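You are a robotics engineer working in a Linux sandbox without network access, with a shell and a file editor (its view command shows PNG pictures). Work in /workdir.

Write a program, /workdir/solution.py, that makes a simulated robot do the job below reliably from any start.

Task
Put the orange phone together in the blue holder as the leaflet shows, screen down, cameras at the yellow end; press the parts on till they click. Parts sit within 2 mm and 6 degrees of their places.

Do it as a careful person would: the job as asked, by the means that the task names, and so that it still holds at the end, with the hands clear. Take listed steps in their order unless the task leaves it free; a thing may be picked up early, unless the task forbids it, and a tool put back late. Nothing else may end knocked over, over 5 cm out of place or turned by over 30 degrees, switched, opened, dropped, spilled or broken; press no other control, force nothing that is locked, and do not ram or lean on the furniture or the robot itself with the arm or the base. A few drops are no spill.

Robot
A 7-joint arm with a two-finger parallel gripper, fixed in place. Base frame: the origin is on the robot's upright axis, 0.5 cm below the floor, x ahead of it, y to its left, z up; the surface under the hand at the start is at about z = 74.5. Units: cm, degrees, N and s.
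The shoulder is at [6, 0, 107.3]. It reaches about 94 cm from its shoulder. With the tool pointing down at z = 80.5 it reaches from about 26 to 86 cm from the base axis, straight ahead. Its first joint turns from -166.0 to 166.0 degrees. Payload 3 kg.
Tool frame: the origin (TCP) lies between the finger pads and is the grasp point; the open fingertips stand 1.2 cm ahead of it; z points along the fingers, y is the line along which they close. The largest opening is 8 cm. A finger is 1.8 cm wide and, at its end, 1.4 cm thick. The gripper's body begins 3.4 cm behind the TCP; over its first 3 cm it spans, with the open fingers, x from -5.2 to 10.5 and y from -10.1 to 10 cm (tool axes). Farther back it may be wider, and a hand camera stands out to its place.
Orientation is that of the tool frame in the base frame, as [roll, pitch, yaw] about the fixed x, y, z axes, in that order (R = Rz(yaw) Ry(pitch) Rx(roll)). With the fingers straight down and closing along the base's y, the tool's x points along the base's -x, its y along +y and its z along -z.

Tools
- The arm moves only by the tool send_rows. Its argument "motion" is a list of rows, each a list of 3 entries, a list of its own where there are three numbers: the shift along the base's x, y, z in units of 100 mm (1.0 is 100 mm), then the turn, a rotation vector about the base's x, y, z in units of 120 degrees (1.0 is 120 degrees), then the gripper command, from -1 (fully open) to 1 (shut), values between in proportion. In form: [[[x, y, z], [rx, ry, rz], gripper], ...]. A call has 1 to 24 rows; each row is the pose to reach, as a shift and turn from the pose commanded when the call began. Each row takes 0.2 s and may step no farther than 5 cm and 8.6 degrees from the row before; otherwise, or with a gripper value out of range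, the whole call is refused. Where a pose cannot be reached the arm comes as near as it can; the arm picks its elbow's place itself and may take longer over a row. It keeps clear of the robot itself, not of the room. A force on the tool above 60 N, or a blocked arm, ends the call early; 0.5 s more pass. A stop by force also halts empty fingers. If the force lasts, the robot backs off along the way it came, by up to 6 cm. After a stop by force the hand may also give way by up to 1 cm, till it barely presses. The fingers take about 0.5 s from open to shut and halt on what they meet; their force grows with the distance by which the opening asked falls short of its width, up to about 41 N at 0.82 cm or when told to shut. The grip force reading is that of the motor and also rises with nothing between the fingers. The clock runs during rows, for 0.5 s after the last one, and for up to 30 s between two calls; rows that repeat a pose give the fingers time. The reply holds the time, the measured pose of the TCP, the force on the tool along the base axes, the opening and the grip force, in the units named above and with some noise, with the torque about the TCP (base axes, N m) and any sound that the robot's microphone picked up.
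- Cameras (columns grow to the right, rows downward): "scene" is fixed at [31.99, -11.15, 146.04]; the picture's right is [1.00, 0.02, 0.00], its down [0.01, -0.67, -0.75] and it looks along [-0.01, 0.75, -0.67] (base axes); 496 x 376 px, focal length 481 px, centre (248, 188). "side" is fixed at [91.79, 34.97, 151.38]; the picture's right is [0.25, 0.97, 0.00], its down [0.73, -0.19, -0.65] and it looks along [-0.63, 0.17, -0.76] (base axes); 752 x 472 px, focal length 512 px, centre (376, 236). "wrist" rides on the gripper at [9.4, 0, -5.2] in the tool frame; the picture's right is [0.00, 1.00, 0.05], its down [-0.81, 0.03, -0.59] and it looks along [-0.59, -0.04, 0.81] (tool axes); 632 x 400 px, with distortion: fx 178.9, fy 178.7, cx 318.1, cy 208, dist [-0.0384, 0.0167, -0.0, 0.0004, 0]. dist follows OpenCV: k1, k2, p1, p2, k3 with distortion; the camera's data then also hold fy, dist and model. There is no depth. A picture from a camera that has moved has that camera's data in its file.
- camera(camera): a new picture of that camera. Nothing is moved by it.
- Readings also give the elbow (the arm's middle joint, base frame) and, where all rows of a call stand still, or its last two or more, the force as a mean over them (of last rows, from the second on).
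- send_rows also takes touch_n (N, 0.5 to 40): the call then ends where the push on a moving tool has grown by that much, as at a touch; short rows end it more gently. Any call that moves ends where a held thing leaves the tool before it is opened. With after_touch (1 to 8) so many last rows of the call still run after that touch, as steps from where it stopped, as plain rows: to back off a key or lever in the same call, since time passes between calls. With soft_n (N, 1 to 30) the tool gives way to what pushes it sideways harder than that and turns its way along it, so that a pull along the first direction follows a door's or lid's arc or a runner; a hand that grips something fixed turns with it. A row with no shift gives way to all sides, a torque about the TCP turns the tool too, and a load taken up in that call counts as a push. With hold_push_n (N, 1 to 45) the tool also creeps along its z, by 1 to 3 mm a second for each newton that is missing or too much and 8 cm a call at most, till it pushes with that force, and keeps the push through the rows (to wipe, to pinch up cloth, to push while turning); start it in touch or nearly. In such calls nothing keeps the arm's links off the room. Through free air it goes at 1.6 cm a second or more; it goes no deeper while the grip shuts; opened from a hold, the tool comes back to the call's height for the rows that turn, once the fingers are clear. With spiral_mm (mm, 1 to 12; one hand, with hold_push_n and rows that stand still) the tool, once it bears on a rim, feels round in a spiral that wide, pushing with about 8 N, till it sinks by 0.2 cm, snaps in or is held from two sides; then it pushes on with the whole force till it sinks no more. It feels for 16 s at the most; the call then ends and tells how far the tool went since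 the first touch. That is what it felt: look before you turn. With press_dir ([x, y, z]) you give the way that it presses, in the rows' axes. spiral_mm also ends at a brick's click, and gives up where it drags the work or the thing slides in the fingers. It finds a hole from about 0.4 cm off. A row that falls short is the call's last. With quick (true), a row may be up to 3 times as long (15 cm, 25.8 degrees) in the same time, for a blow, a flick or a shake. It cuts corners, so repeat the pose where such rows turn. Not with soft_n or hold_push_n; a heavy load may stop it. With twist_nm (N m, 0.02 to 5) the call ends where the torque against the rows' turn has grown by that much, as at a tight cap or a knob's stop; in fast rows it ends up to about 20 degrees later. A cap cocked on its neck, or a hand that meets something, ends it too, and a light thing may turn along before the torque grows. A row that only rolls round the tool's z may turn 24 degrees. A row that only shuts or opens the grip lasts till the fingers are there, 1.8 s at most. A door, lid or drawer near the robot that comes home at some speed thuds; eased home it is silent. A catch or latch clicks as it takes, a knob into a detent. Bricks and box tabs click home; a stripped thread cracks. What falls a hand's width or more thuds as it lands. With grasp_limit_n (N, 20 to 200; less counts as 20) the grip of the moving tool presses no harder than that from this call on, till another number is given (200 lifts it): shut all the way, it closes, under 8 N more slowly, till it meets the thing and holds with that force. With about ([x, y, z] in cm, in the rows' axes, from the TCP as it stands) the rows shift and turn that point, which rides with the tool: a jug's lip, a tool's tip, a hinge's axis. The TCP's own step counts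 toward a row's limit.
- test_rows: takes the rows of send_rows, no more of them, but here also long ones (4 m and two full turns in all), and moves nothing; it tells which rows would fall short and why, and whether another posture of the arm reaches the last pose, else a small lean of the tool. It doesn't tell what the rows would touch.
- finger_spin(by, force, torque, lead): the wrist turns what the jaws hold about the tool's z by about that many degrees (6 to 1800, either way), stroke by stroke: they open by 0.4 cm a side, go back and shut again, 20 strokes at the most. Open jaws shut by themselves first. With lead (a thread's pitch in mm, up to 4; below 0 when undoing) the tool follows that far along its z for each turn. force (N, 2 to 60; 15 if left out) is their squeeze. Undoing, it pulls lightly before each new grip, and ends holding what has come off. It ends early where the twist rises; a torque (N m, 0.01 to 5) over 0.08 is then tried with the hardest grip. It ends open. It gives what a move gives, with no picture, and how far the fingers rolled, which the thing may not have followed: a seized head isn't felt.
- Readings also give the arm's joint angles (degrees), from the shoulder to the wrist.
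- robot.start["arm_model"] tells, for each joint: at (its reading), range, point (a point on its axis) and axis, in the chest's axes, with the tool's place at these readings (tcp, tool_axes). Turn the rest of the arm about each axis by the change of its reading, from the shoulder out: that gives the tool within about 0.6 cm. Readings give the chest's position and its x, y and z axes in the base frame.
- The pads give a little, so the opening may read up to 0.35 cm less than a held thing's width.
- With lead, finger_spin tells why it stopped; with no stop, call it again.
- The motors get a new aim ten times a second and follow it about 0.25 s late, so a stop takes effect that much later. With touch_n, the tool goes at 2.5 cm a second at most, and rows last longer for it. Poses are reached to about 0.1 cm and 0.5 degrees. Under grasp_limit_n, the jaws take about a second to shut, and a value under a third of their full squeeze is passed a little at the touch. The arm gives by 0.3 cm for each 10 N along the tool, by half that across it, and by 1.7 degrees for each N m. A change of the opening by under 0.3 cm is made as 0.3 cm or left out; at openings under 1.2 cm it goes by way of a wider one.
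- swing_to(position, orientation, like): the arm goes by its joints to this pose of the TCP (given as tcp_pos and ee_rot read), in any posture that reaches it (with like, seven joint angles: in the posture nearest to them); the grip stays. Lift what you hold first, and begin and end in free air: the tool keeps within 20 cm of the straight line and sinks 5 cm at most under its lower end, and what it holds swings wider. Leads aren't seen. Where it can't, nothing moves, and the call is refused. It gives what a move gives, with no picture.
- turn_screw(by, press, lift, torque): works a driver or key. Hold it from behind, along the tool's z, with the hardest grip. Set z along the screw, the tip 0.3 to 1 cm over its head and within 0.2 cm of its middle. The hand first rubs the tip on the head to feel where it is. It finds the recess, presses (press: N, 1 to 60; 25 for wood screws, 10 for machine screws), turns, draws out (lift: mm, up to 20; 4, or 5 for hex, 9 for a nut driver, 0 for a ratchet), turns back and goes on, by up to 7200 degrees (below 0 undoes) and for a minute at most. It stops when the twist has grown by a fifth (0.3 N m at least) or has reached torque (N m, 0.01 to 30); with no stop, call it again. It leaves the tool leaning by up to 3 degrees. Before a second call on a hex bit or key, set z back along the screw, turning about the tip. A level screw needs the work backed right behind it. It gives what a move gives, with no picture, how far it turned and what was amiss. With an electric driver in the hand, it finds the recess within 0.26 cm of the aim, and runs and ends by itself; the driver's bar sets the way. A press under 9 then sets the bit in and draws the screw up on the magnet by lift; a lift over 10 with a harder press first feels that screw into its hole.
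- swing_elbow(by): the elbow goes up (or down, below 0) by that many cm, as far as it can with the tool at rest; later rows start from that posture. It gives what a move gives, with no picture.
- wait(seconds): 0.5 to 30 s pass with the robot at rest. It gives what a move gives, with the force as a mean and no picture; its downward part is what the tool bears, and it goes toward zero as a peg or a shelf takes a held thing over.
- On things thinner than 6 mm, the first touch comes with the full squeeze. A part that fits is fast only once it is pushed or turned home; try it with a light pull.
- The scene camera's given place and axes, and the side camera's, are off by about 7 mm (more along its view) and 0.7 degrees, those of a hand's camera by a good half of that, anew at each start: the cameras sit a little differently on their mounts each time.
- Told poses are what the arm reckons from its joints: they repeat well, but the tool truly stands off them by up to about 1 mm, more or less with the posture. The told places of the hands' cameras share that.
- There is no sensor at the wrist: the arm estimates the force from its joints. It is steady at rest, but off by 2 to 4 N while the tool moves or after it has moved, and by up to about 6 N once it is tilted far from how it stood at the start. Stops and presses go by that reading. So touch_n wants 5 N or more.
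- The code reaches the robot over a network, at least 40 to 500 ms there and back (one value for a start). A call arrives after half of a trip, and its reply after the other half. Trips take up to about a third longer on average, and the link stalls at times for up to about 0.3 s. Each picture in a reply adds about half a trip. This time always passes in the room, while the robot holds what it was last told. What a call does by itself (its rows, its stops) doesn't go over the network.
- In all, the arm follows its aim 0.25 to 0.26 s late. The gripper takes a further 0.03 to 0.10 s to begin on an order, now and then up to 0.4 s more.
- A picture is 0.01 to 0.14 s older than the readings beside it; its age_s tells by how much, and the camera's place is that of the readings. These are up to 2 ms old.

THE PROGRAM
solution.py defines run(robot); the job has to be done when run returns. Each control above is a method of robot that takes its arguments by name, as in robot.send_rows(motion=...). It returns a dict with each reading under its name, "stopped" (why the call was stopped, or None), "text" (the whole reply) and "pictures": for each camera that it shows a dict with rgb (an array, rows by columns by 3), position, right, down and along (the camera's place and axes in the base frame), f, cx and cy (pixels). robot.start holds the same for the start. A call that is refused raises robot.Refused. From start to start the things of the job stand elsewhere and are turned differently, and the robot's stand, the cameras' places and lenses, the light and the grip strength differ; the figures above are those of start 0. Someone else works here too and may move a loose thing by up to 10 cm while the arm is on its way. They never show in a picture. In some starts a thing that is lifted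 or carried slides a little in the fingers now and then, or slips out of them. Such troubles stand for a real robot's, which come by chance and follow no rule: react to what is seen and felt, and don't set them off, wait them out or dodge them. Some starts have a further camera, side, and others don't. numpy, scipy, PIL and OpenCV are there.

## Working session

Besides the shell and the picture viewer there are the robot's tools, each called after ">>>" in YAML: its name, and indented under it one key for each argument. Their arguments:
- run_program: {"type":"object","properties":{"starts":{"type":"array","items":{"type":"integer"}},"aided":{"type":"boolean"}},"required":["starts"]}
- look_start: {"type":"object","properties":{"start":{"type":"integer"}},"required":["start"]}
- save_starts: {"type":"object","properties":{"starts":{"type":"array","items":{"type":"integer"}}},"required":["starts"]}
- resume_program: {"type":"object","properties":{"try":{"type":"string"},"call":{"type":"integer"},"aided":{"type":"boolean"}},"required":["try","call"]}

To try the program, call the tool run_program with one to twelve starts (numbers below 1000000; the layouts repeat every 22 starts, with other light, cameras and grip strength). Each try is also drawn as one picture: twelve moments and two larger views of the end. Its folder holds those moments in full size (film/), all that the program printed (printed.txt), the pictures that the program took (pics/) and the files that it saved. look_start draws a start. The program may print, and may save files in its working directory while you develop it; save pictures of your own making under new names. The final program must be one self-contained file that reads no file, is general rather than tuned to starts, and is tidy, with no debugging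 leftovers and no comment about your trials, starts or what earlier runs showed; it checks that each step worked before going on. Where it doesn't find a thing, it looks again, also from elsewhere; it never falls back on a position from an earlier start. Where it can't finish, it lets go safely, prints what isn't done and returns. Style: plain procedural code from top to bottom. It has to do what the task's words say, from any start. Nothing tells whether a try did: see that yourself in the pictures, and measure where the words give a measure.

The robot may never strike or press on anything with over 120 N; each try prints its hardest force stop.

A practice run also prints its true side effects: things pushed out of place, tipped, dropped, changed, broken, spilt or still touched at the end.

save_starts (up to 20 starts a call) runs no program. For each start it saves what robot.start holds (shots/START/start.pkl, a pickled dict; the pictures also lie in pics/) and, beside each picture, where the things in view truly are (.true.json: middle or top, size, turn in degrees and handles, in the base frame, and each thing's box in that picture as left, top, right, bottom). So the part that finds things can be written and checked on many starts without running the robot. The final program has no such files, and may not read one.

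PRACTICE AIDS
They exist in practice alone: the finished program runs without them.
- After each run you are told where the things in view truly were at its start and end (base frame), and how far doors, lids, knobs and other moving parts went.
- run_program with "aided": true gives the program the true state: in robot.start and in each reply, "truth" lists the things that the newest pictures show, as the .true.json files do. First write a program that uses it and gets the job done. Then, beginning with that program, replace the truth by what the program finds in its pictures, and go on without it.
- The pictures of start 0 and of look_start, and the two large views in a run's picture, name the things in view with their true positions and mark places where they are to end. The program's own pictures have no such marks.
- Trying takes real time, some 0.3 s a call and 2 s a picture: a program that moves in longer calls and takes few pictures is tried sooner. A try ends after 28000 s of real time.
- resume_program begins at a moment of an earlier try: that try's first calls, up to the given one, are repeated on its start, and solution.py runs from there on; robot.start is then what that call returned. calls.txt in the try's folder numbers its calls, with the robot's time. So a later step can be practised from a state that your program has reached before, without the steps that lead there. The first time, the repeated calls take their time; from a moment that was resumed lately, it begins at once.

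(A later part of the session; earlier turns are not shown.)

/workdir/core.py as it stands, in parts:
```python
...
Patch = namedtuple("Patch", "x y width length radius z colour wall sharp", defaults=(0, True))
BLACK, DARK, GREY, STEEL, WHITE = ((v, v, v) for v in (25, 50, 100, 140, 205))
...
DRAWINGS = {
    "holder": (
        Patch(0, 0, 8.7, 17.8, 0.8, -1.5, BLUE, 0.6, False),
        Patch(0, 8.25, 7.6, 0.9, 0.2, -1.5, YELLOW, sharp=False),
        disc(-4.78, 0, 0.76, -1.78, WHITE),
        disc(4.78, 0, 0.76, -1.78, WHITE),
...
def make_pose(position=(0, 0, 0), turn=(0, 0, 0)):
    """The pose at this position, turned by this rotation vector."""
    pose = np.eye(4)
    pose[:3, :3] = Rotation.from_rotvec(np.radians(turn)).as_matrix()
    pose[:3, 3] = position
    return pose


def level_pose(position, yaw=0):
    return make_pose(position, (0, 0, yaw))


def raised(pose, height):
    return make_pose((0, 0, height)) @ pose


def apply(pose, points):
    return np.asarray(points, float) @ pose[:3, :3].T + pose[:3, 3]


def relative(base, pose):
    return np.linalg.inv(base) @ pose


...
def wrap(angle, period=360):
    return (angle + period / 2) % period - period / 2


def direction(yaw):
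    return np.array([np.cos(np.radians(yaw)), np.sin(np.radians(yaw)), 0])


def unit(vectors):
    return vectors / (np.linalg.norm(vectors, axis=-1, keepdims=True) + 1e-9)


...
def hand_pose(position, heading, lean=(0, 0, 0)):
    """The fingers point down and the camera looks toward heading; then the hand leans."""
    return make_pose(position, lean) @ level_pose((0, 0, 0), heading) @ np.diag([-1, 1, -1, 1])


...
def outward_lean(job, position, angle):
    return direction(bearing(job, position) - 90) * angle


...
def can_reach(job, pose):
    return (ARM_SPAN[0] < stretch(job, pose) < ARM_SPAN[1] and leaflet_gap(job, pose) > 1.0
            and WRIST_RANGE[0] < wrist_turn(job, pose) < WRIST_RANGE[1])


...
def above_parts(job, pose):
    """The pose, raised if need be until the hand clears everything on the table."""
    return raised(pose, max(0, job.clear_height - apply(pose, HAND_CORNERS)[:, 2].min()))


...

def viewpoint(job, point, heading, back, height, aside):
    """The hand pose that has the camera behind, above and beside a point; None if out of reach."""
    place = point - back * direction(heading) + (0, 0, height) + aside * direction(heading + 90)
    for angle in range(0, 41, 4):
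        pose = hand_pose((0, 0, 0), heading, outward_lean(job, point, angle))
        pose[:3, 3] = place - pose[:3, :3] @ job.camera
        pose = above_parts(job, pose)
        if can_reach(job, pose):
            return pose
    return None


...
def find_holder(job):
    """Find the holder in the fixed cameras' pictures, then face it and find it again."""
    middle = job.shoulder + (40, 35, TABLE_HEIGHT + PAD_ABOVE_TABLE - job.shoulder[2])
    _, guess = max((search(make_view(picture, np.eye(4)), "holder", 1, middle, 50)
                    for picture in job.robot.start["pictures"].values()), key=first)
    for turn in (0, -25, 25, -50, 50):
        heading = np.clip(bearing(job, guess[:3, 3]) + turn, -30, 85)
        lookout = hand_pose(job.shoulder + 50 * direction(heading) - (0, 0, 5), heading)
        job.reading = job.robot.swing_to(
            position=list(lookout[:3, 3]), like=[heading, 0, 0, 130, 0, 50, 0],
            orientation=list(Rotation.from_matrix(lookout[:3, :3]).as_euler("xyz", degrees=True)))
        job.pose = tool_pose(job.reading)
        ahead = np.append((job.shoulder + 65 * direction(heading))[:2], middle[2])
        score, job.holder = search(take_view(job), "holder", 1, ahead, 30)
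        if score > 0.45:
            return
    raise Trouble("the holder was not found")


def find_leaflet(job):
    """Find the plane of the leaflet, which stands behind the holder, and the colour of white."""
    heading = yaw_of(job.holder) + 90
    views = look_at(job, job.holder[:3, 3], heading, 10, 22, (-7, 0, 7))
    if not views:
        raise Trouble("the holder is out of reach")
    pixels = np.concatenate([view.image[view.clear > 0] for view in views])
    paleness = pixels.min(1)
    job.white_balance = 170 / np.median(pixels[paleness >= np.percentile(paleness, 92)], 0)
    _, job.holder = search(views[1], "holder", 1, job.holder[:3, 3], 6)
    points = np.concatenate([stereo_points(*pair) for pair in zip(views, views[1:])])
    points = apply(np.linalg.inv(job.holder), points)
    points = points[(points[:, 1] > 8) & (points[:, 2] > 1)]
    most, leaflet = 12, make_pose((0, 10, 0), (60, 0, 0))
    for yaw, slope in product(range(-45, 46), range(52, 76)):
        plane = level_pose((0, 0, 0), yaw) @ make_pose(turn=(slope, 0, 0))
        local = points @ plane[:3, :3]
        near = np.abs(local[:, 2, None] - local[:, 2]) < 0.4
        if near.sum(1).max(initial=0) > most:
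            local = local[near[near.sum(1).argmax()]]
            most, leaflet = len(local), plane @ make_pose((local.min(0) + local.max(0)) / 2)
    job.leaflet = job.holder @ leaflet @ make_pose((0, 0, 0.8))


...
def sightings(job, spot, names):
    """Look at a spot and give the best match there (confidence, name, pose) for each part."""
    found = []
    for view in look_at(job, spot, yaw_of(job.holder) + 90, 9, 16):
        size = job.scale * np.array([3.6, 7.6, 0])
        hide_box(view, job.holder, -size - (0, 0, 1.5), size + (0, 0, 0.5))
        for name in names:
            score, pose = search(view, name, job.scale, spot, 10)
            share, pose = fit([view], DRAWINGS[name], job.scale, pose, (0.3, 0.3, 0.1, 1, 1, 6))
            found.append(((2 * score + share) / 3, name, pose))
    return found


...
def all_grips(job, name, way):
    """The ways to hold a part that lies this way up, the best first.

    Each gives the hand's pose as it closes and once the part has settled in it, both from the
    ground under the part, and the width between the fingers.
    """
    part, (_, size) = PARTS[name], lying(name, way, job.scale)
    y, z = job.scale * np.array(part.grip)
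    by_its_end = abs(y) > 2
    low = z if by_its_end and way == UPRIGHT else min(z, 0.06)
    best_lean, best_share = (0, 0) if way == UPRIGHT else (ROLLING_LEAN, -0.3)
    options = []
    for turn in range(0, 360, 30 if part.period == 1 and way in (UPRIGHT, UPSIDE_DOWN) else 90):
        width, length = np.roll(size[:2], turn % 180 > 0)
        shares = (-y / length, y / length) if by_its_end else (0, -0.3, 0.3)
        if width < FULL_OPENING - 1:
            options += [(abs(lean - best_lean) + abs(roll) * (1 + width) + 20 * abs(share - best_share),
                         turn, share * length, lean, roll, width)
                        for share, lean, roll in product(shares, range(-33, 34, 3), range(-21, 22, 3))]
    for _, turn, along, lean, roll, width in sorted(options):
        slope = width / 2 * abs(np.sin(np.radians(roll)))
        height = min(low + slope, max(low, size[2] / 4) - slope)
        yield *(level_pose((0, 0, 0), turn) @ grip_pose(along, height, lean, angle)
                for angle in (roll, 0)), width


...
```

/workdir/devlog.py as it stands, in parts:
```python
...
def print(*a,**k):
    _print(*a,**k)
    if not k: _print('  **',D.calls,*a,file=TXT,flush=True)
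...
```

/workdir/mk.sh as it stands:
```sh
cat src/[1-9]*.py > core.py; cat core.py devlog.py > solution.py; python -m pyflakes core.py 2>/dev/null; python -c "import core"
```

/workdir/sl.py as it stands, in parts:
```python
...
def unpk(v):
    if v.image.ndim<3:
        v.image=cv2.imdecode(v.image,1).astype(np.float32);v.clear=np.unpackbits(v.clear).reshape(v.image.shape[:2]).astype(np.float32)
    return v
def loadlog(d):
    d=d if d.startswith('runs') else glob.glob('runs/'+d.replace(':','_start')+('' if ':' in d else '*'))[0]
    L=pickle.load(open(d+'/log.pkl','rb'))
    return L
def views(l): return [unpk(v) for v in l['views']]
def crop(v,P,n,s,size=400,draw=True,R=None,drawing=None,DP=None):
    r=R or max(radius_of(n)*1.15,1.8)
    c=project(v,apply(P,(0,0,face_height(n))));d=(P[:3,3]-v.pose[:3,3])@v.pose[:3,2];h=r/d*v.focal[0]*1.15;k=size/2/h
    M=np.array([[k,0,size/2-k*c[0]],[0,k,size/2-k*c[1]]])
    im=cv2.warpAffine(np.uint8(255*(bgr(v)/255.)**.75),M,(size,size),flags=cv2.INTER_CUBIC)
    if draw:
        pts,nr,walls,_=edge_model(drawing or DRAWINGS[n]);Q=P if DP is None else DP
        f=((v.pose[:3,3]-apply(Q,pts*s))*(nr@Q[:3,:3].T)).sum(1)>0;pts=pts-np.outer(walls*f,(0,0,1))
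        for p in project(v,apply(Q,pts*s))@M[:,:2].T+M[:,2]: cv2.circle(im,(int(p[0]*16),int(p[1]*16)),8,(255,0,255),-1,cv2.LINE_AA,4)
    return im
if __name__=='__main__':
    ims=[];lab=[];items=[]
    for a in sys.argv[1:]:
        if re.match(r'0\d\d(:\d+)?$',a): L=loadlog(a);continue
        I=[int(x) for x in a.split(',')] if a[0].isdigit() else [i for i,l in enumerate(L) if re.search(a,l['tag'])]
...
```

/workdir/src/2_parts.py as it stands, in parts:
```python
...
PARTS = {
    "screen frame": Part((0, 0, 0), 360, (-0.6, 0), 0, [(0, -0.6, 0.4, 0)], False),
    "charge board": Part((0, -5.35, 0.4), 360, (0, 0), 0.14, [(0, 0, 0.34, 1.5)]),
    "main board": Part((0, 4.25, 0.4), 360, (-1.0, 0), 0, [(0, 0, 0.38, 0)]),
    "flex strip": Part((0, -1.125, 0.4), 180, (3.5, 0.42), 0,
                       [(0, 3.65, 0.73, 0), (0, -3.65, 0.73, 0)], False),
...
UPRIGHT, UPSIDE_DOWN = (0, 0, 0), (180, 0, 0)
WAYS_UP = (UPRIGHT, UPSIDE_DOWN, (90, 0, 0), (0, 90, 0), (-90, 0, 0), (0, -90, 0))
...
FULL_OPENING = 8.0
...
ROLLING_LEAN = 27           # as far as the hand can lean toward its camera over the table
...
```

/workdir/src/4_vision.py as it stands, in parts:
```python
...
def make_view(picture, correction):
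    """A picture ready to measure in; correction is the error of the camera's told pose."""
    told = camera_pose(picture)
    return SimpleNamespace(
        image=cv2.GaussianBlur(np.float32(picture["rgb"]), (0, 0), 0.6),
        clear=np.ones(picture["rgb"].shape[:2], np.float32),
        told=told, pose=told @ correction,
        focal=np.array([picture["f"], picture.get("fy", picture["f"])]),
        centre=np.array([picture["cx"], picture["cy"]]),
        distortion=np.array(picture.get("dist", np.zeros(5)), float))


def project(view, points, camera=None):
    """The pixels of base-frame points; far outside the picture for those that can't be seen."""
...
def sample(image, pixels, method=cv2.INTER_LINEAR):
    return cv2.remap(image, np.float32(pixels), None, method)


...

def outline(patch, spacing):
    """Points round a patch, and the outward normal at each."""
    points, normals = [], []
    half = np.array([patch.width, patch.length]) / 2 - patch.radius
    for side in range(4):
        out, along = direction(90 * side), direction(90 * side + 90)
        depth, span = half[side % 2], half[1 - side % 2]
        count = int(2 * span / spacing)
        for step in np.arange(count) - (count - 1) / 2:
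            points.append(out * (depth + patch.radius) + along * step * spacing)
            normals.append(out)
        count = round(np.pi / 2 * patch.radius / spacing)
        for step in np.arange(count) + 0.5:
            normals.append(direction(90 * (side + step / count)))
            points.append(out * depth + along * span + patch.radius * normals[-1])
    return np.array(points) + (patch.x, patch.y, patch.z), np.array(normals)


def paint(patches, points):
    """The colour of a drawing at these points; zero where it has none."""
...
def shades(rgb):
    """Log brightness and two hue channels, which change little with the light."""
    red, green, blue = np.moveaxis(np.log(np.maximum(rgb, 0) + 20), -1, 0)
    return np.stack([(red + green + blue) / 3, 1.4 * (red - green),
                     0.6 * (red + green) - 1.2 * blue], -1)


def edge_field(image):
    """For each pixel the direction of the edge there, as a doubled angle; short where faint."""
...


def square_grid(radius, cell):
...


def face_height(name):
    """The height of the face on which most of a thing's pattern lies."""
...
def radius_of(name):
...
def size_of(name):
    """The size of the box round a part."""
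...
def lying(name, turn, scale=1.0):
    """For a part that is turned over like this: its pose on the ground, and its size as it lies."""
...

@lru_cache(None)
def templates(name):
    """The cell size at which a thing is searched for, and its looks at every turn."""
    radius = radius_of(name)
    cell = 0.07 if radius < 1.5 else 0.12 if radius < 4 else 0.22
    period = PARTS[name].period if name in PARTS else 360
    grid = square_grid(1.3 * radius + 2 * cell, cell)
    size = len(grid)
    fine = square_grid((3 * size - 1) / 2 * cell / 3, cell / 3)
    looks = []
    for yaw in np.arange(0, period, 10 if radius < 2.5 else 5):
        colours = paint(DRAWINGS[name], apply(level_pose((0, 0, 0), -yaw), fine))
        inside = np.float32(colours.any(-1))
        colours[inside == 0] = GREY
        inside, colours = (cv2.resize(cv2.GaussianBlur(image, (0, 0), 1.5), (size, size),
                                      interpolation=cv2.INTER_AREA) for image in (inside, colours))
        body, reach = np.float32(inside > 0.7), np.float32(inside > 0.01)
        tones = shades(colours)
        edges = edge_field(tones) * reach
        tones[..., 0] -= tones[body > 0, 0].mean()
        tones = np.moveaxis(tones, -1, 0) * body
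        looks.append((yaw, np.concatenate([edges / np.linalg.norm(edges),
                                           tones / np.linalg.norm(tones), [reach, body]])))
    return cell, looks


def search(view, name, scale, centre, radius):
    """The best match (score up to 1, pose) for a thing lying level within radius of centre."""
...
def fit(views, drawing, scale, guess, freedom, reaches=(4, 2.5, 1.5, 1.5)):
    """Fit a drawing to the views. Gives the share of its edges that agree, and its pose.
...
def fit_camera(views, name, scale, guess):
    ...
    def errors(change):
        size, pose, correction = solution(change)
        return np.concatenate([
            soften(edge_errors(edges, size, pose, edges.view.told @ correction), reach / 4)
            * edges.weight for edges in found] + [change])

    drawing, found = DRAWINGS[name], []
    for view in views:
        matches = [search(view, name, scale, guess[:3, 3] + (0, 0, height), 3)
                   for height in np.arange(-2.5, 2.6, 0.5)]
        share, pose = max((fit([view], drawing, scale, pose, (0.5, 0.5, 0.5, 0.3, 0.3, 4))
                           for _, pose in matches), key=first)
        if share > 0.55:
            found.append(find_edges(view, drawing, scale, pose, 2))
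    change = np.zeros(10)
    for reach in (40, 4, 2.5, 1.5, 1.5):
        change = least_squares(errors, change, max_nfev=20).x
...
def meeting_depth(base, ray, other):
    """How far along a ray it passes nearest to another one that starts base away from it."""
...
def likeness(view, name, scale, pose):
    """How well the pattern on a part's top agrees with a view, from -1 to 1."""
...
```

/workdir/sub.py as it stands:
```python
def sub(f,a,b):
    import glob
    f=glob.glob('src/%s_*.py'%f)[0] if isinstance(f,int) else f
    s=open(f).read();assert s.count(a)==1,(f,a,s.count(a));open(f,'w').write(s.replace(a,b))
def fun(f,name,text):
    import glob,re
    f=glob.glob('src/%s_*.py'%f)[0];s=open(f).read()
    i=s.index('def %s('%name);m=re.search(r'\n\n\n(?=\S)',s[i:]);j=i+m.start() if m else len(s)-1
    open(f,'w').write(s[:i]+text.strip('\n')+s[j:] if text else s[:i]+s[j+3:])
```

View /workdir/v/a.png

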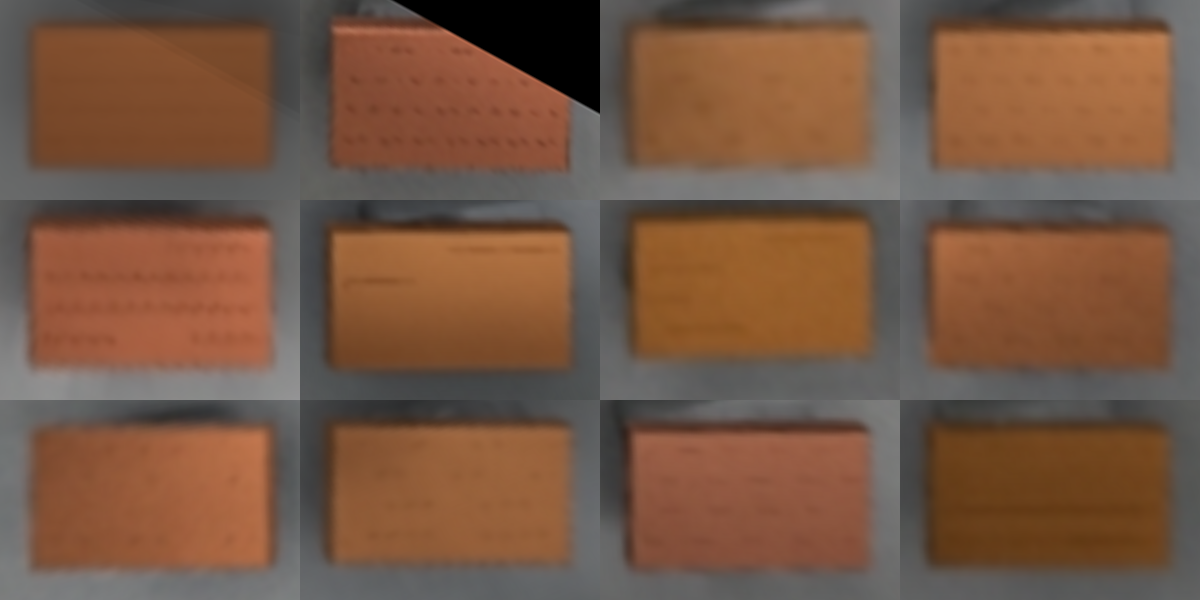

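```bash
cd /workdir && python - <<'E'
from sub import *
sub(7,'''        shares = (-y / length, y / length) if by_its_end else (0, -0.3, 0.3)
        if width < FULL_OPENING - 1:
            options += [(abs(lean - best_lean) + abs(roll) * (1 + width) + 20 * abs(share - best_share),
                         turn, share * length, lean, roll, width)
                        for share, lean, roll in product(shares, range(-33, 34, 3), range(-21, 22, 3))]''','''        off_centre = y if by_its_end else min(max(length / 2 - 1.2, 0), 0.3 * length)
        if width < FULL_OPENING - 1:
            options += [(abs(lean - best_lean) + abs(roll) * (1 + width) + 6 * abs(end - best_end),
                         turn, end * off_centre, lean, roll, width)
                        for end in ((-1, 1) if by_its_end else (-1, 0, 1))
                        for lean in range(-33, 34, 3) for roll in range(-21, 22, 3)]''')
sub(7,'best_lean, best_share = (0, 0) if way == UPRIGHT else (ROLLING_LEAN, -0.3)','best_lean, best_end = (0, 0) if way == UPRIGHT else (ROLLING_LEAN, -1)')
fun(5,'viewpoint','''def viewpoint(job, point, heading, back, height, aside):
    """The hand pose that has the camera behind, above and beside a point; None if out of reach."""
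    offset = aside * direction(heading + 90) - back * direction(heading) + (0, 0, height)
    for angle in range(0, 41, 4):
        lean = outward_lean(job, point, angle)
        pose = hand_pose((0, 0, 0), heading, lean)
        pose[:3, 3] = apply(make_pose(point, lean / 2), offset) - pose[:3, :3] @ job.camera
        pose = above_parts(job, pose)
        if can_reach(job, pose):
            return pose
    return None''')
fun(4,'face_height','''@lru_cache(None)
def drawing_of(name, way):
    """The drawing of a thing that lies this way up. All faces but the top are plain."""
    drawing, (_, (width, length, height)) = DRAWINGS[name], lying(name, way)
    if way == UPRIGHT:
        return drawing
    if way != UPSIDE_DOWN:
        return (Patch(0, 0, width, length, 0, height, drawing[0].colour),)
    blocks = [patch for patch in drawing[1:] if patch.wall and not paint(drawing[:1], np.array(patch[:2])).any()]
    return tuple(patch._replace(y=-patch.y, z=height - patch.z + patch.wall, wall=0, sharp=True)
                 for patch in (drawing[0], *blocks))


def face_of(drawing):
    """The middle of the face on which most of a drawing's pattern lies."""
    return np.array([0, 0, next(patch.z for patch in drawing if patch.sharp)])''')
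fun(4,'templates','''def templates(name, way):
    """The cell size at which a thing is searched for, and its looks at every turn."""
    radius = radius_of(name)
    cell = 0.07 if radius < 1.5 else 0.12 if radius < 4 else 0.22
    grid = square_grid(1.3 * radius + 2 * cell, cell)
    size = len(grid)
    fine = square_grid((3 * size - 1) / 2 * cell / 3, cell / 3)
    period = PARTS[name].period if name in PARTS else 360
    period = {UPRIGHT: period, UPSIDE_DOWN: min(period, 180)}.get(way, 180)
    looks = []
    for yaw in np.arange(0, period, 10 if radius < 2.5 else 5):
        colours = paint(drawing_of(name, way), apply(level_pose((0, 0, 0), -yaw), fine))
        inside = np.float32(colours.any(-1))
        colours[inside == 0] = GREY
        inside, colours = (cv2.resize(cv2.GaussianBlur(image, (0, 0), 1.5), (size, size),
                                      interpolation=cv2.INTER_AREA) for image in (inside, colours))
        body, reach = np.float32(inside > 0.7), np.float32(inside > 0.01)
        tones = shades(colours)
        edges = edge_field(tones) * reach
        tones[..., 0] -= tones[body > 0, 0].mean()
        tones = np.moveaxis(tones, -1, 0) * body
        looks.append((wrap(yaw, period), np.concatenate(
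            [edges / np.linalg.norm(edges), tones / np.linalg.norm(tones), [reach, body]])))
    return cell, looks''')
fun(4,'search','''def search(view, name, scale, plane, radius, way=UPRIGHT, turn=90):
    """The best match (score up to 1, pose) for a thing that lies in the x-y plane of a pose.

    It is within radius of that pose and, lengthwise, turned from it by no more than turn.
    """
    drawing, (cell, looks) = drawing_of(name, way), templates(name, way)
    margin = looks[0][1].shape[-1] // 2
    grid = square_grid(radius / scale + margin * cell, cell) * scale
    pixels = project(view, apply(plane, grid + scale * face_of(drawing)))
    fine = sample(view.image, cv2.resize(pixels, None, fx=2, fy=2))
    tones = shades(cv2.resize(fine, pixels.shape[:2], interpolation=cv2.INTER_AREA))
    seen = cv2.erode(np.float32(sample(view.clear, pixels) > 0.99), None)
    allowed = sample(view.unknown, pixels[margin:-margin, margin:-margin]) if way != UPRIGHT else 1
    tone_weight = 0.5 if way == UPRIGHT or np.ptp(drawing[0].colour) else 0
    edges = edge_field(tones) * seen
    tones = np.moveaxis(tones - np.float32([tones[..., 0].mean(), 0, 0]), -1, 0)
    size = [fft.next_fast_len(len(grid), True)] * 2
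    spectra = fft.rfft2(np.concatenate(
        [edges, tones, [(edges ** 2).sum(0), (tones ** 2).sum(0), seen]]), size)
    count = len(grid) - 2 * margin
    best = (0, plane)
    for yaw, look in looks:
        if abs(wrap(yaw, 180)) > turn:
            continue
        kernel = np.conj(fft.rfft2(look, size))
        both = spectra[:7] * kernel
        sums = [both[:2].sum(0), both[2:5].sum(0), both[5], both[6],
                spectra[2] * kernel[6], spectra[7] * kernel[6]]
        edge, tone, edge_power, tone_power, brightness, visible = (
            fft.irfft2(np.array(sums), size)[:, :count, :count])
        area = look[6].sum()
        edge /= np.sqrt(np.maximum(edge_power, 0) + 0.01 * area)
        tone /= np.sqrt(np.maximum(tone_power - brightness ** 2 / area, 0) + 0.002 * area)
        scores = (edge + tone_weight * (tone - edge)) * (visible > 0.85 * area) * allowed
        row, column = np.unravel_index(scores.argmax(), scores.shape)
        if scores[row, column] > best[0]:
            best = scores[row, column], plane @ level_pose(grid[row + margin, column + margin], yaw)
    return best''')
sub(4,'''        clear=np.ones(picture["rgb"].shape[:2], np.float32),
''','''        clear=np.ones(picture["rgb"].shape[:2], np.float32),
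        unknown=np.ones(picture["rgb"].shape[:2], np.float32),
''')
sub(4,'search(view, name, scale, guess[:3, 3] + (0, 0, height), 3)','search(view, name, scale, raised(guess, height), 3, turn=15)')
sub(4,'''def outline(''','''def rule_out(view, points):
    """Mark the pixels round these points: what is there is known not to be an overturned part."""
    for point in points:
        radius = 0.45 * view.focal[0] / np.linalg.norm(point - view.pose[:3, 3])
        cv2.circle(view.unknown, np.int32(np.round(project(view, point))), round(radius), 0, -1)


def outline(''')
fun(4,'locate','''def search_both(views, name, way, scale, plane, radius, turn=90):
    """Search two views. Gives the mean score, and each match moved to where the two rays meet."""
    face, eyes = scale * face_of(drawing_of(name, way)), [view.pose[:3, 3] for view in views]
    scores, poses = zip(*(search(view, name, scale, plane, radius, way, turn) for view in views))
    ray, other = (unit(apply(pose, face) - eye) for pose, eye in zip(poses, eyes))
    meeting = eyes[0] + meeting_depth(eyes[1] - eyes[0], ray, other) * ray
    if (abs(unit(np.cross(ray, other)) @ (eyes[1] - eyes[0])) < 0.3 + 0.1 * radius_of(name)
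            and abs(meeting[2] - apply(plane, face)[2]) < 3):
        poses = [make_pose(meeting - apply(pose, face)) @ pose for pose in poses]
    return np.mean(scores), poses[::1 if scores[0] > scores[1] else -1]


def find_tilt(views, name, way, scale, pose):
    """Tilt a match this way and that for as long as it gets better."""
    for step in (16, 16, 12, 8, 4):
        planes = [pose] + [pose @ make_pose(turn=step * direction(yaw)) for yaw in range(0, 360, 60)]
        _, (pose, _) = max((search_both(views, name, way, scale, plane, 0.4 + 0.1 * radius_of(name), 10)
                            for plane in planes), key=first)
    return pose


def locate(views, name, way, scale, centre, tilted):
    """The best match in two views for a part that lies this way up, level or tilted, near a point.

    Gives its merit, which also counts the pattern on the top, a confidence up to 1, and its pose.
    """
    _, guesses = search_both(views, name, way, scale, level_pose(centre), 2.5)
    if tilted:
        guesses = [find_tilt(views, name, way, scale, guesses[0])] * 2
    matches = [search(view, name, scale, guess, 0.8, way) for view, guess in zip(views, guesses)]
    changes = [np.eye(4)]
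    if way != UPSIDE_DOWN and (way != UPRIGHT or PARTS[name].period == 360):
        changes += [level_pose((0, 0, 0), 180)]
    if DRAWINGS[name][0].length > 4 * DRAWINGS[name][0].width:
        changes += [level_pose((0, along, 0)) for along in (-0.4, 0.4)]
    tilt, results = 10 if tilted else 1, []
    for (score, guess), change in product(matches, changes):
        share, pose = fit(views, drawing_of(name, way), scale, guess @ change, (0.3, 0.3, 0.3, tilt, tilt, 6))
        pose = pose @ lying(name, way, scale)[0]
        pattern = sum(likeness(view, name, scale, pose) - 0.2 for view in views
                      if relative(pose, view.pose)[2, 3] > 1) / 2
        results.append(((score + share) / 2 + pattern, (score + share) / 2, pose))
    return max(results, key=first)''')
sub(6,'"holder", 1, middle, 50)','"holder", 1, level_pose(middle), 50)')
sub(6,'"holder", 1, ahead, 30)','"holder", 1, level_pose(ahead), 30)')
sub(6,'"holder", 1, job.holder[:3, 3], 6)','"holder", 1, job.holder, 6)')
sub(6,'search(view, name, job.scale, spot, 10)','search(view, name, job.scale, level_pose(spot), 10)')
sub('sl.py','(0,0,face_height(n))','face_of(DRAWINGS[n])')
sub('sl.py','    return v\n','    v.unknown=np.ones_like(v.clear)\n    return v\n')
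E
sh mk.sh; cat > t13.py <<'E'
from sl import *
import time
from multiprocessing import Pool
cv2.setNumThreads(1)
def tr(l): return next((t for n,t in l['truth'].items() if all(w in n for w in l['name'].split())),None)
def one(a):
    r,i,l=a;t=tr(l);n=l['name'];c=l['args'][1] if 'args' in l else l['pose'][:3,3]+(.7,-.5,.4);o='%s %d %s T%d:'%(r,i,n[:9],t['tilt']);t0=time.time()
    for way,tl in [(w,0) for w in WAYS_UP[:4] if lying(n,w)[1][2]<4]+[(UPRIGHT,1),(UPSIDE_DOWN,1)]:
        m,cf,P=locate(views(l),n,way,l['scale'],c,tl);e=np.linalg.norm(apply(P,size_of(n)*(0,0,.5))-t['centre'])
        o+=' |%s%s %.2f/%.2f e%.1f t%.0f'%('UDxy'[WAYS_UP.index(way)],'~'*tl,m,cf,e,np.degrees(np.arccos(P[2,2])))
    return o+' %.0fs'%(time.time()-t0)
if __name__=='__main__':
    A=[]
    for a in sys.argv[1:]:
        if re.match(r'0\d\d(:\d+)?$',a): r=a;L=loadlog(a);continue
        A+=[(r,i,L[i]) for i in ([int(x) for x in a.split(',')] if a[0].isdigit() else [i for i,l in enumerate(L) if re.search(a,l['tag'])])]
    print('\n'.join(Pool(4).map(one,A)))
E
nproc; export OMP_NUM_THREADS=1; grep -A3 "charge board: it is not" runs/02[01]*/log.txt | grep loc; grep -A3 "loudspeaker: it is not" runs/021*/log.txt | grep loc; python t13.py 026 '^x' 025:21 23,24 025:11 62,64 023:15 65
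```

```text
2
runs/021_start19/log.txt-  loc 29 0.60 (49.90 17.74 75.28) 109.8 tilt 0.7   T[50.1, 17.9] 107/44 z[74.7, 76.5]
runs/021_start19/log.txt-  loc 30 0.61 (49.88 17.78 75.24) 111.4 tilt 0.5   T[50.1, 17.9] 107/44 z[74.7, 76.5]
runs/021_start3/log.txt-  loc 56 0.14 (46.29 53.89 73.18) 39.0 tilt 0.1   T[50.9, 47.1] 131/180 z[74.1, 74.6]
026 1 earpiece T180: |U 0.43/0.51 e0.2 t0 |D 0.83/0.83 e0.3 t180 |x 0.55/0.55 e1.5 t90 |y 0.62/0.62 e0.7 t90 |U~ 0.55/0.50 e0.1 t20 |D~ 0.78/0.78 e0.2 t167 3s
026 4 memory mo T180: |U 0.17/0.22 e1.4 t0 |D 0.93/0.93 e0.1 t180 |x 0.50/0.50 e3.6 t90 |y 0.57/0.57 e3.0 t90 |U~ 0.24/0.43 e0.2 t13 |D~ 0.94/0.94 e0.1 t179 3s
026 8 large cam T180: |U -0.02/0.27 e2.1 t0 |D 0.91/0.91 e0.1 t180 |x 0.72/0.72 e0.3 t90 |y 0.72/0.72 e0.3 t90 |U~ 0.05/0.31 e2.1 t16 |D~ 0.92/0.92 e0.1 t176 2s
026 11 small cam T180: |U 0.30/0.32 e0.2 t0 |D 0.95/0.95 e0.1 t180 |x 0.69/0.61 e0.8 t90 |y 0.69/0.62 e0.8 t90 |U~ 0.33/0.36 e0.2 t8 |D~ 0.93/0.93 e0.1 t176 2s
026 14 loudspeak T90: |U 0.26/0.28 e4.3 t0 |D 0.36/0.36 e1.0 t180 |x 1.07/0.89 e0.1 t90 |y 0.88/0.80 e0.3 t90 |U~ 0.32/0.36 e0.4 t61 |D~ 0.39/0.39 e1.1 t130 3s
026 16 loudspeak T180: |U 0.04/0.35 e0.1 t0 |D 0.96/0.96 e0.1 t180 |x 0.61/0.52 e0.8 t90 |y 0.43/0.67 e0.6 t90 |U~ -0.04/0.34 e0.2 t22 |D~ 0.96/0.96 e0.1 t180 3s
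026 21 lens cove T90: |U 0.02/0.18 e2.2 t0 |D 0.32/0.32 e1.7 t180 |x 0.82/0.79 e0.9 t90 |y 0.68/0.75 e1.1 t90 |U~ 0.01/0.16 e2.1 t3 |D~ 0.39/0.39 e1.7 t174 3s
026 23 lens cove T180: |U 0.17/0.33 e0.3 t0 |D 0.81/0.81 e0.2 t179 |x 0.54/0.54 e3.5 t90 |y 0.34/0.34 e3.1 t90 |U~ 0.18/0.33 e0.3 t2 |D~ 0.88/0.88 e0.2 t176 3s
026 27 flex stri T180: |U 0.68/0.72 e0.6 t1 |D 0.82/0.82 e0.1 t179 |y 0.46/0.46 e2.1 t90 |U~ 0.75/0.75 e0.6 t11 |D~ 0.83/0.83 e0.1 t177 7s
026 30 main boar T180: |U 0.21/0.39 e0.2 t2 |D 0.90/0.90 e0.1 t179 |U~ 0.20/0.39 e0.2 t2 |D~ 0.90/0.90 e0.1 t179 9s
025:21 23 screen fr T17: |U 1.04/0.51 e0.4 t3 |D 0.40/0.40 e1.4 t178 |U~ 1.52/0.82 e0.1 t17 |D~ 0.70/0.70 e0.6 t162 8s
025:21 24 screen fr T17: |U 1.06/0.51 e0.4 t4 |D 0.49/0.49 e0.9 t179 |U~ 1.54/0.83 e0.2 t17 |D~ 0.66/0.66 e0.7 t163 9s
025:11 62 battery T12: |U 0.84/0.37 e5.8 t0 |D 0.28/0.28 e5.8 t180 |U~ 1.08/0.50 e5.6 t27 |D~ 0.37/0.37 e5.5 t138 6s
025:11 64 battery T12: |U 1.16/0.58 e0.3 t1 |D 0.42/0.42 e0.5 t178 |U~ 1.55/0.80 e0.1 t12 |D~ 0.62/0.62 e0.1 t168 5s
023:15 65 battery T0: |U 1.50/0.74 e0.2 t0 |D 0.53/0.53 e0.2 t180 |U~ 1.52/0.76 e0.2 t0 |D~ 0.50/0.50 e0.1 t179 5s
```

```bash
cd /workdir && wc src/* && cat src/2_parts.py src/3_geom.py && cut -c1-200 src/1_head.py | head -40
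```

```text
  131   874  6144 src/1_head.py
   67   567  3834 src/2_parts.py
   56   129  1333 src/3_geom.py
  426  2618 20506 src/4_vision.py
  186  1005  7890 src/5_motion.py
  131   773  6529 src/6_setup.py
  495  2762 21802 src/7_work.py
 1492  8728 68038 total

# ---------------------------------------------------------------------------
# How they go together
# ---------------------------------------------------------------------------
# The parts in the order of the leaflet, at nominal size.
#   seat     its place in the phone
#   period   the turn after which it is the same again
#   grip     y and z of the fingertips on it; they always close across the phone
#   lift     how far above the seat it is let go, where neighbours are under the fingers
#   presses  x, y and z of the spots at which it is pressed home, and the opening for that
#   catch    whether it clicks; the others just lie in their seats

Part = namedtuple("Part", "seat period grip lift presses catch", defaults=(True,))

PARTS = {
    "screen frame": Part((0, 0, 0), 360, (-0.6, 0), 0, [(0, -0.6, 0.4, 0)], False),
    "charge board": Part((0, -5.35, 0.4), 360, (0, 0), 0.14, [(0, 0, 0.34, 1.5)]),
    "main board": Part((0, 4.25, 0.4), 360, (-1.0, 0), 0, [(0, 0, 0.38, 0)]),
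    "flex strip": Part((0, -1.125, 0.4), 180, (3.5, 0.42), 0,
                       [(0, 3.65, 0.73, 0), (0, -3.65, 0.73, 0)], False),
    "earpiece": Part((1.68, 5.47, 0.64), 180, (0, 0.12), 0, [(0, 0, 0.46, 0)]),
    "memory module": Part((1.415, 3.75, 0.64), 180, (0.1, 0.1), 0, [(0, 0.1, 0.4, 0)]),
    "heat spreader": Part((-1.11, 3.75, 0.64), 180, (0.1, 0.03), 0.4, [(0, 0.1, 0.33, 0)]),
    "large camera": Part((-1.72, 5.47, 0.64), 90, (0.1, 0.13), 0, [(-0.1, 0, 0.6, 0)]),
    "small camera": Part((-0.15, 5.47, 0.64), 90, (0.1, 0.16), 0.47, [(0.4, 0, 0.6, 0)]),
    "loudspeaker": Part((1.56, -5.63, 0.64), 180, (-0.4, 0.2), 0.17, [(0.3, -0.15, 0.52, 0)]),
    "vibration motor": Part((-1.525, -5.62, 0.64), 1, (-0.4, 0.16), 0.21, [(-0.35, -0.2, 0.45, 0)]),
    "battery": Part((0, -1.1, 0.5), 360, (0, 0.08), 0, [(0, 0, 0.56, 0)]),
    "charging coil": Part((0, -1.1, 0.75), 180, (0, 0.04), 0, [(0, 0, 0.44, 0)]),
    "back shell": Part((0, 0, 0.3), 360, (-0.6, 0.2), 0, [(0, 0, 1.15, 0)]),
    "fingerprint reader": Part((0, 2.58, 1.33), 1, (0, 0.12), 0, [(0, 0, 0.42, 0)]),
    "lens cover": Part((-0.97, 5.52, 1.33), 180, (0, 0.12), 0, [(0, 0, 0.44, 0)]),
}

# The ways in which a part can lie, each as the turn that takes it there.
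UPRIGHT, UPSIDE_DOWN = (0, 0, 0), (180, 0, 0)
WAYS_UP = (UPRIGHT, UPSIDE_DOWN, (90, 0, 0), (0, 90, 0), (-90, 0, 0), (0, -90, 0))

# ---------------------------------------------------------------------------
# The robot and the workplace
# ---------------------------------------------------------------------------

TIP = 1.2                   # the fingertips stand this far ahead of the tool's origin
FINGER_HALF_WIDTH = 0.9
FULL_OPENING = 8.0

HAND_CORNERS = np.array([(x, side * y, z) for side in (-1, 1) for x, y, z in (
    (0.9, 5.4, TIP), (-0.9, 5.4, TIP), (2.2, 10.1, -3.4), (-2.2, 10.1, -3.4),
    (-5.2, 3, -3.4), (11.5, 2.5, -3.4), (13.5, 2.5, -6))])
HAND_BODY = np.array([*product(range(-2, 3), range(-10, 11), [-3.2]),
                      *product((-5.4, -4.2, -3), range(-2, 3), [-4.1]),
                      *product(range(3, 13), range(-2, 3), [-4.9]),
                      *product([-6], range(-4, 5), range(-28, -11))])
HAND_LENGTH, WRIST_OFFSET = 21.0, 8.8
ARM_SPAN = (30, 71.0)       # from shoulder to wrist, short of fully bent and fully stretched
WRIST_RANGE = (-112, 202)
ROLLING_LEAN = 27           # as far as the hand can lean toward its camera over the table
LEAFLET_HALF_WIDTH = 27
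SURE = 0.6                  # the confidence from which a close look counts as having found a part
FIRM_PUSH, LIGHT_PUSH = 48, 12
TABLE_HEIGHT = 74.3         # roughly; the true height is felt
PAD_ABOVE_TABLE = 2.24      # the holder's pad
POSTS_ABOVE_TABLE = 1.55    # the posts on which the parts are laid out


class Trouble(Exception):
    """A step did not work."""


# ---------------------------------------------------------------------------
# Geometry
# ---------------------------------------------------------------------------

def make_pose(position=(0, 0, 0), turn=(0, 0, 0)):
    """The pose at this position, turned by this rotation vector."""
    pose = np.eye(4)
    pose[:3, :3] = Rotation.from_rotvec(np.radians(turn)).as_matrix()
    pose[:3, 3] = position
    return pose


def level_pose(position, yaw=0):
    return make_pose(position, (0, 0, yaw))


def raised(pose, height):
    return make_pose((0, 0, height)) @ pose


def apply(pose, points):
    return np.asarray(points, float) @ pose[:3, :3].T + pose[:3, 3]


def relative(base, pose):
    return np.linalg.inv(base) @ pose


def turn_between(start, end):
    return np.degrees(Rotation.from_matrix(end[:3, :3] @ start[:3, :3].T).as_rotvec())


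def yaw_of(pose):
    return np.degrees(np.arctan2(pose[1, 0], pose[0, 0]))


def tilt_of(pose):
    return np.degrees(np.arccos(min(1, abs(pose[2, 2]))))


def wrap(angle, period=360):
    return (angle + period / 2) % period - period / 2


def direction(yaw):
    return np.array([np.cos(np.radians(yaw)), np.sin(np.radians(yaw)), 0])


def unit(vectors):
    return vectors / (np.linalg.norm(vectors, axis=-1, keepdims=True) + 1e-9)


def first(items):
    return items[0]
"""Put the orange phone together in the blue holder, in the order of the leaflet.

Lengths are in cm, angles in degrees, forces in N. A pose is a 4 x 4 matrix.
"""
from collections import namedtuple
from functools import lru_cache
from itertools import product
from types import SimpleNamespace

import cv2
import numpy as np
from scipy import fft, ndimage
from scipy.optimize import least_squares
from scipy.spatial.transform import Rotation

# ---------------------------------------------------------------------------
# What the things look like
# ---------------------------------------------------------------------------
# A drawing is a list of level patches at nominal size, painted in order; the first is the
# outline. x runs across the phone, y toward its camera end, z up from the part's underside.
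# A patch with a wall is the top of a block that high. Only sharp patches are used to measure.

Patch = namedtuple("Patch", "x y width length radius z colour wall sharp", defaults=(0, True))

BLACK, DARK, GREY, STEEL, WHITE = ((v, v, v) for v in (25, 50, 100, 140, 205))
GREEN, BLUE, NAVY = (50, 105, 60), (40, 70, 135), (25, 30, 75)
GOLD, YELLOW, AMBER = (190, 155, 70), (205, 175, 25), (200, 135, 20)
ORANGE, COPPER, RED = (205, 100, 25), (190, 115, 65), (185, 45, 35)


def disc(x, y, diameter, z, colour, wall=0, sharp=True):
    return Patch(x, y, diameter, diameter, diameter / 2, z, colour, wall, sharp)


def socket(x, y, width, length):
    """A socket of the main board: bright rim, dark floor and gold contact."""
    return [Patch(x, y, width + 0.3, length + 0.3, 0, 0.3, STEEL, sharp=False),
            Patch(x, y, width + 0.1, length + 0.1, 0, 0.24, DARK, sharp=False),
            Patch(x, y, 0.58 * width, 0.16, 0, 0.24, GOLD)]
```

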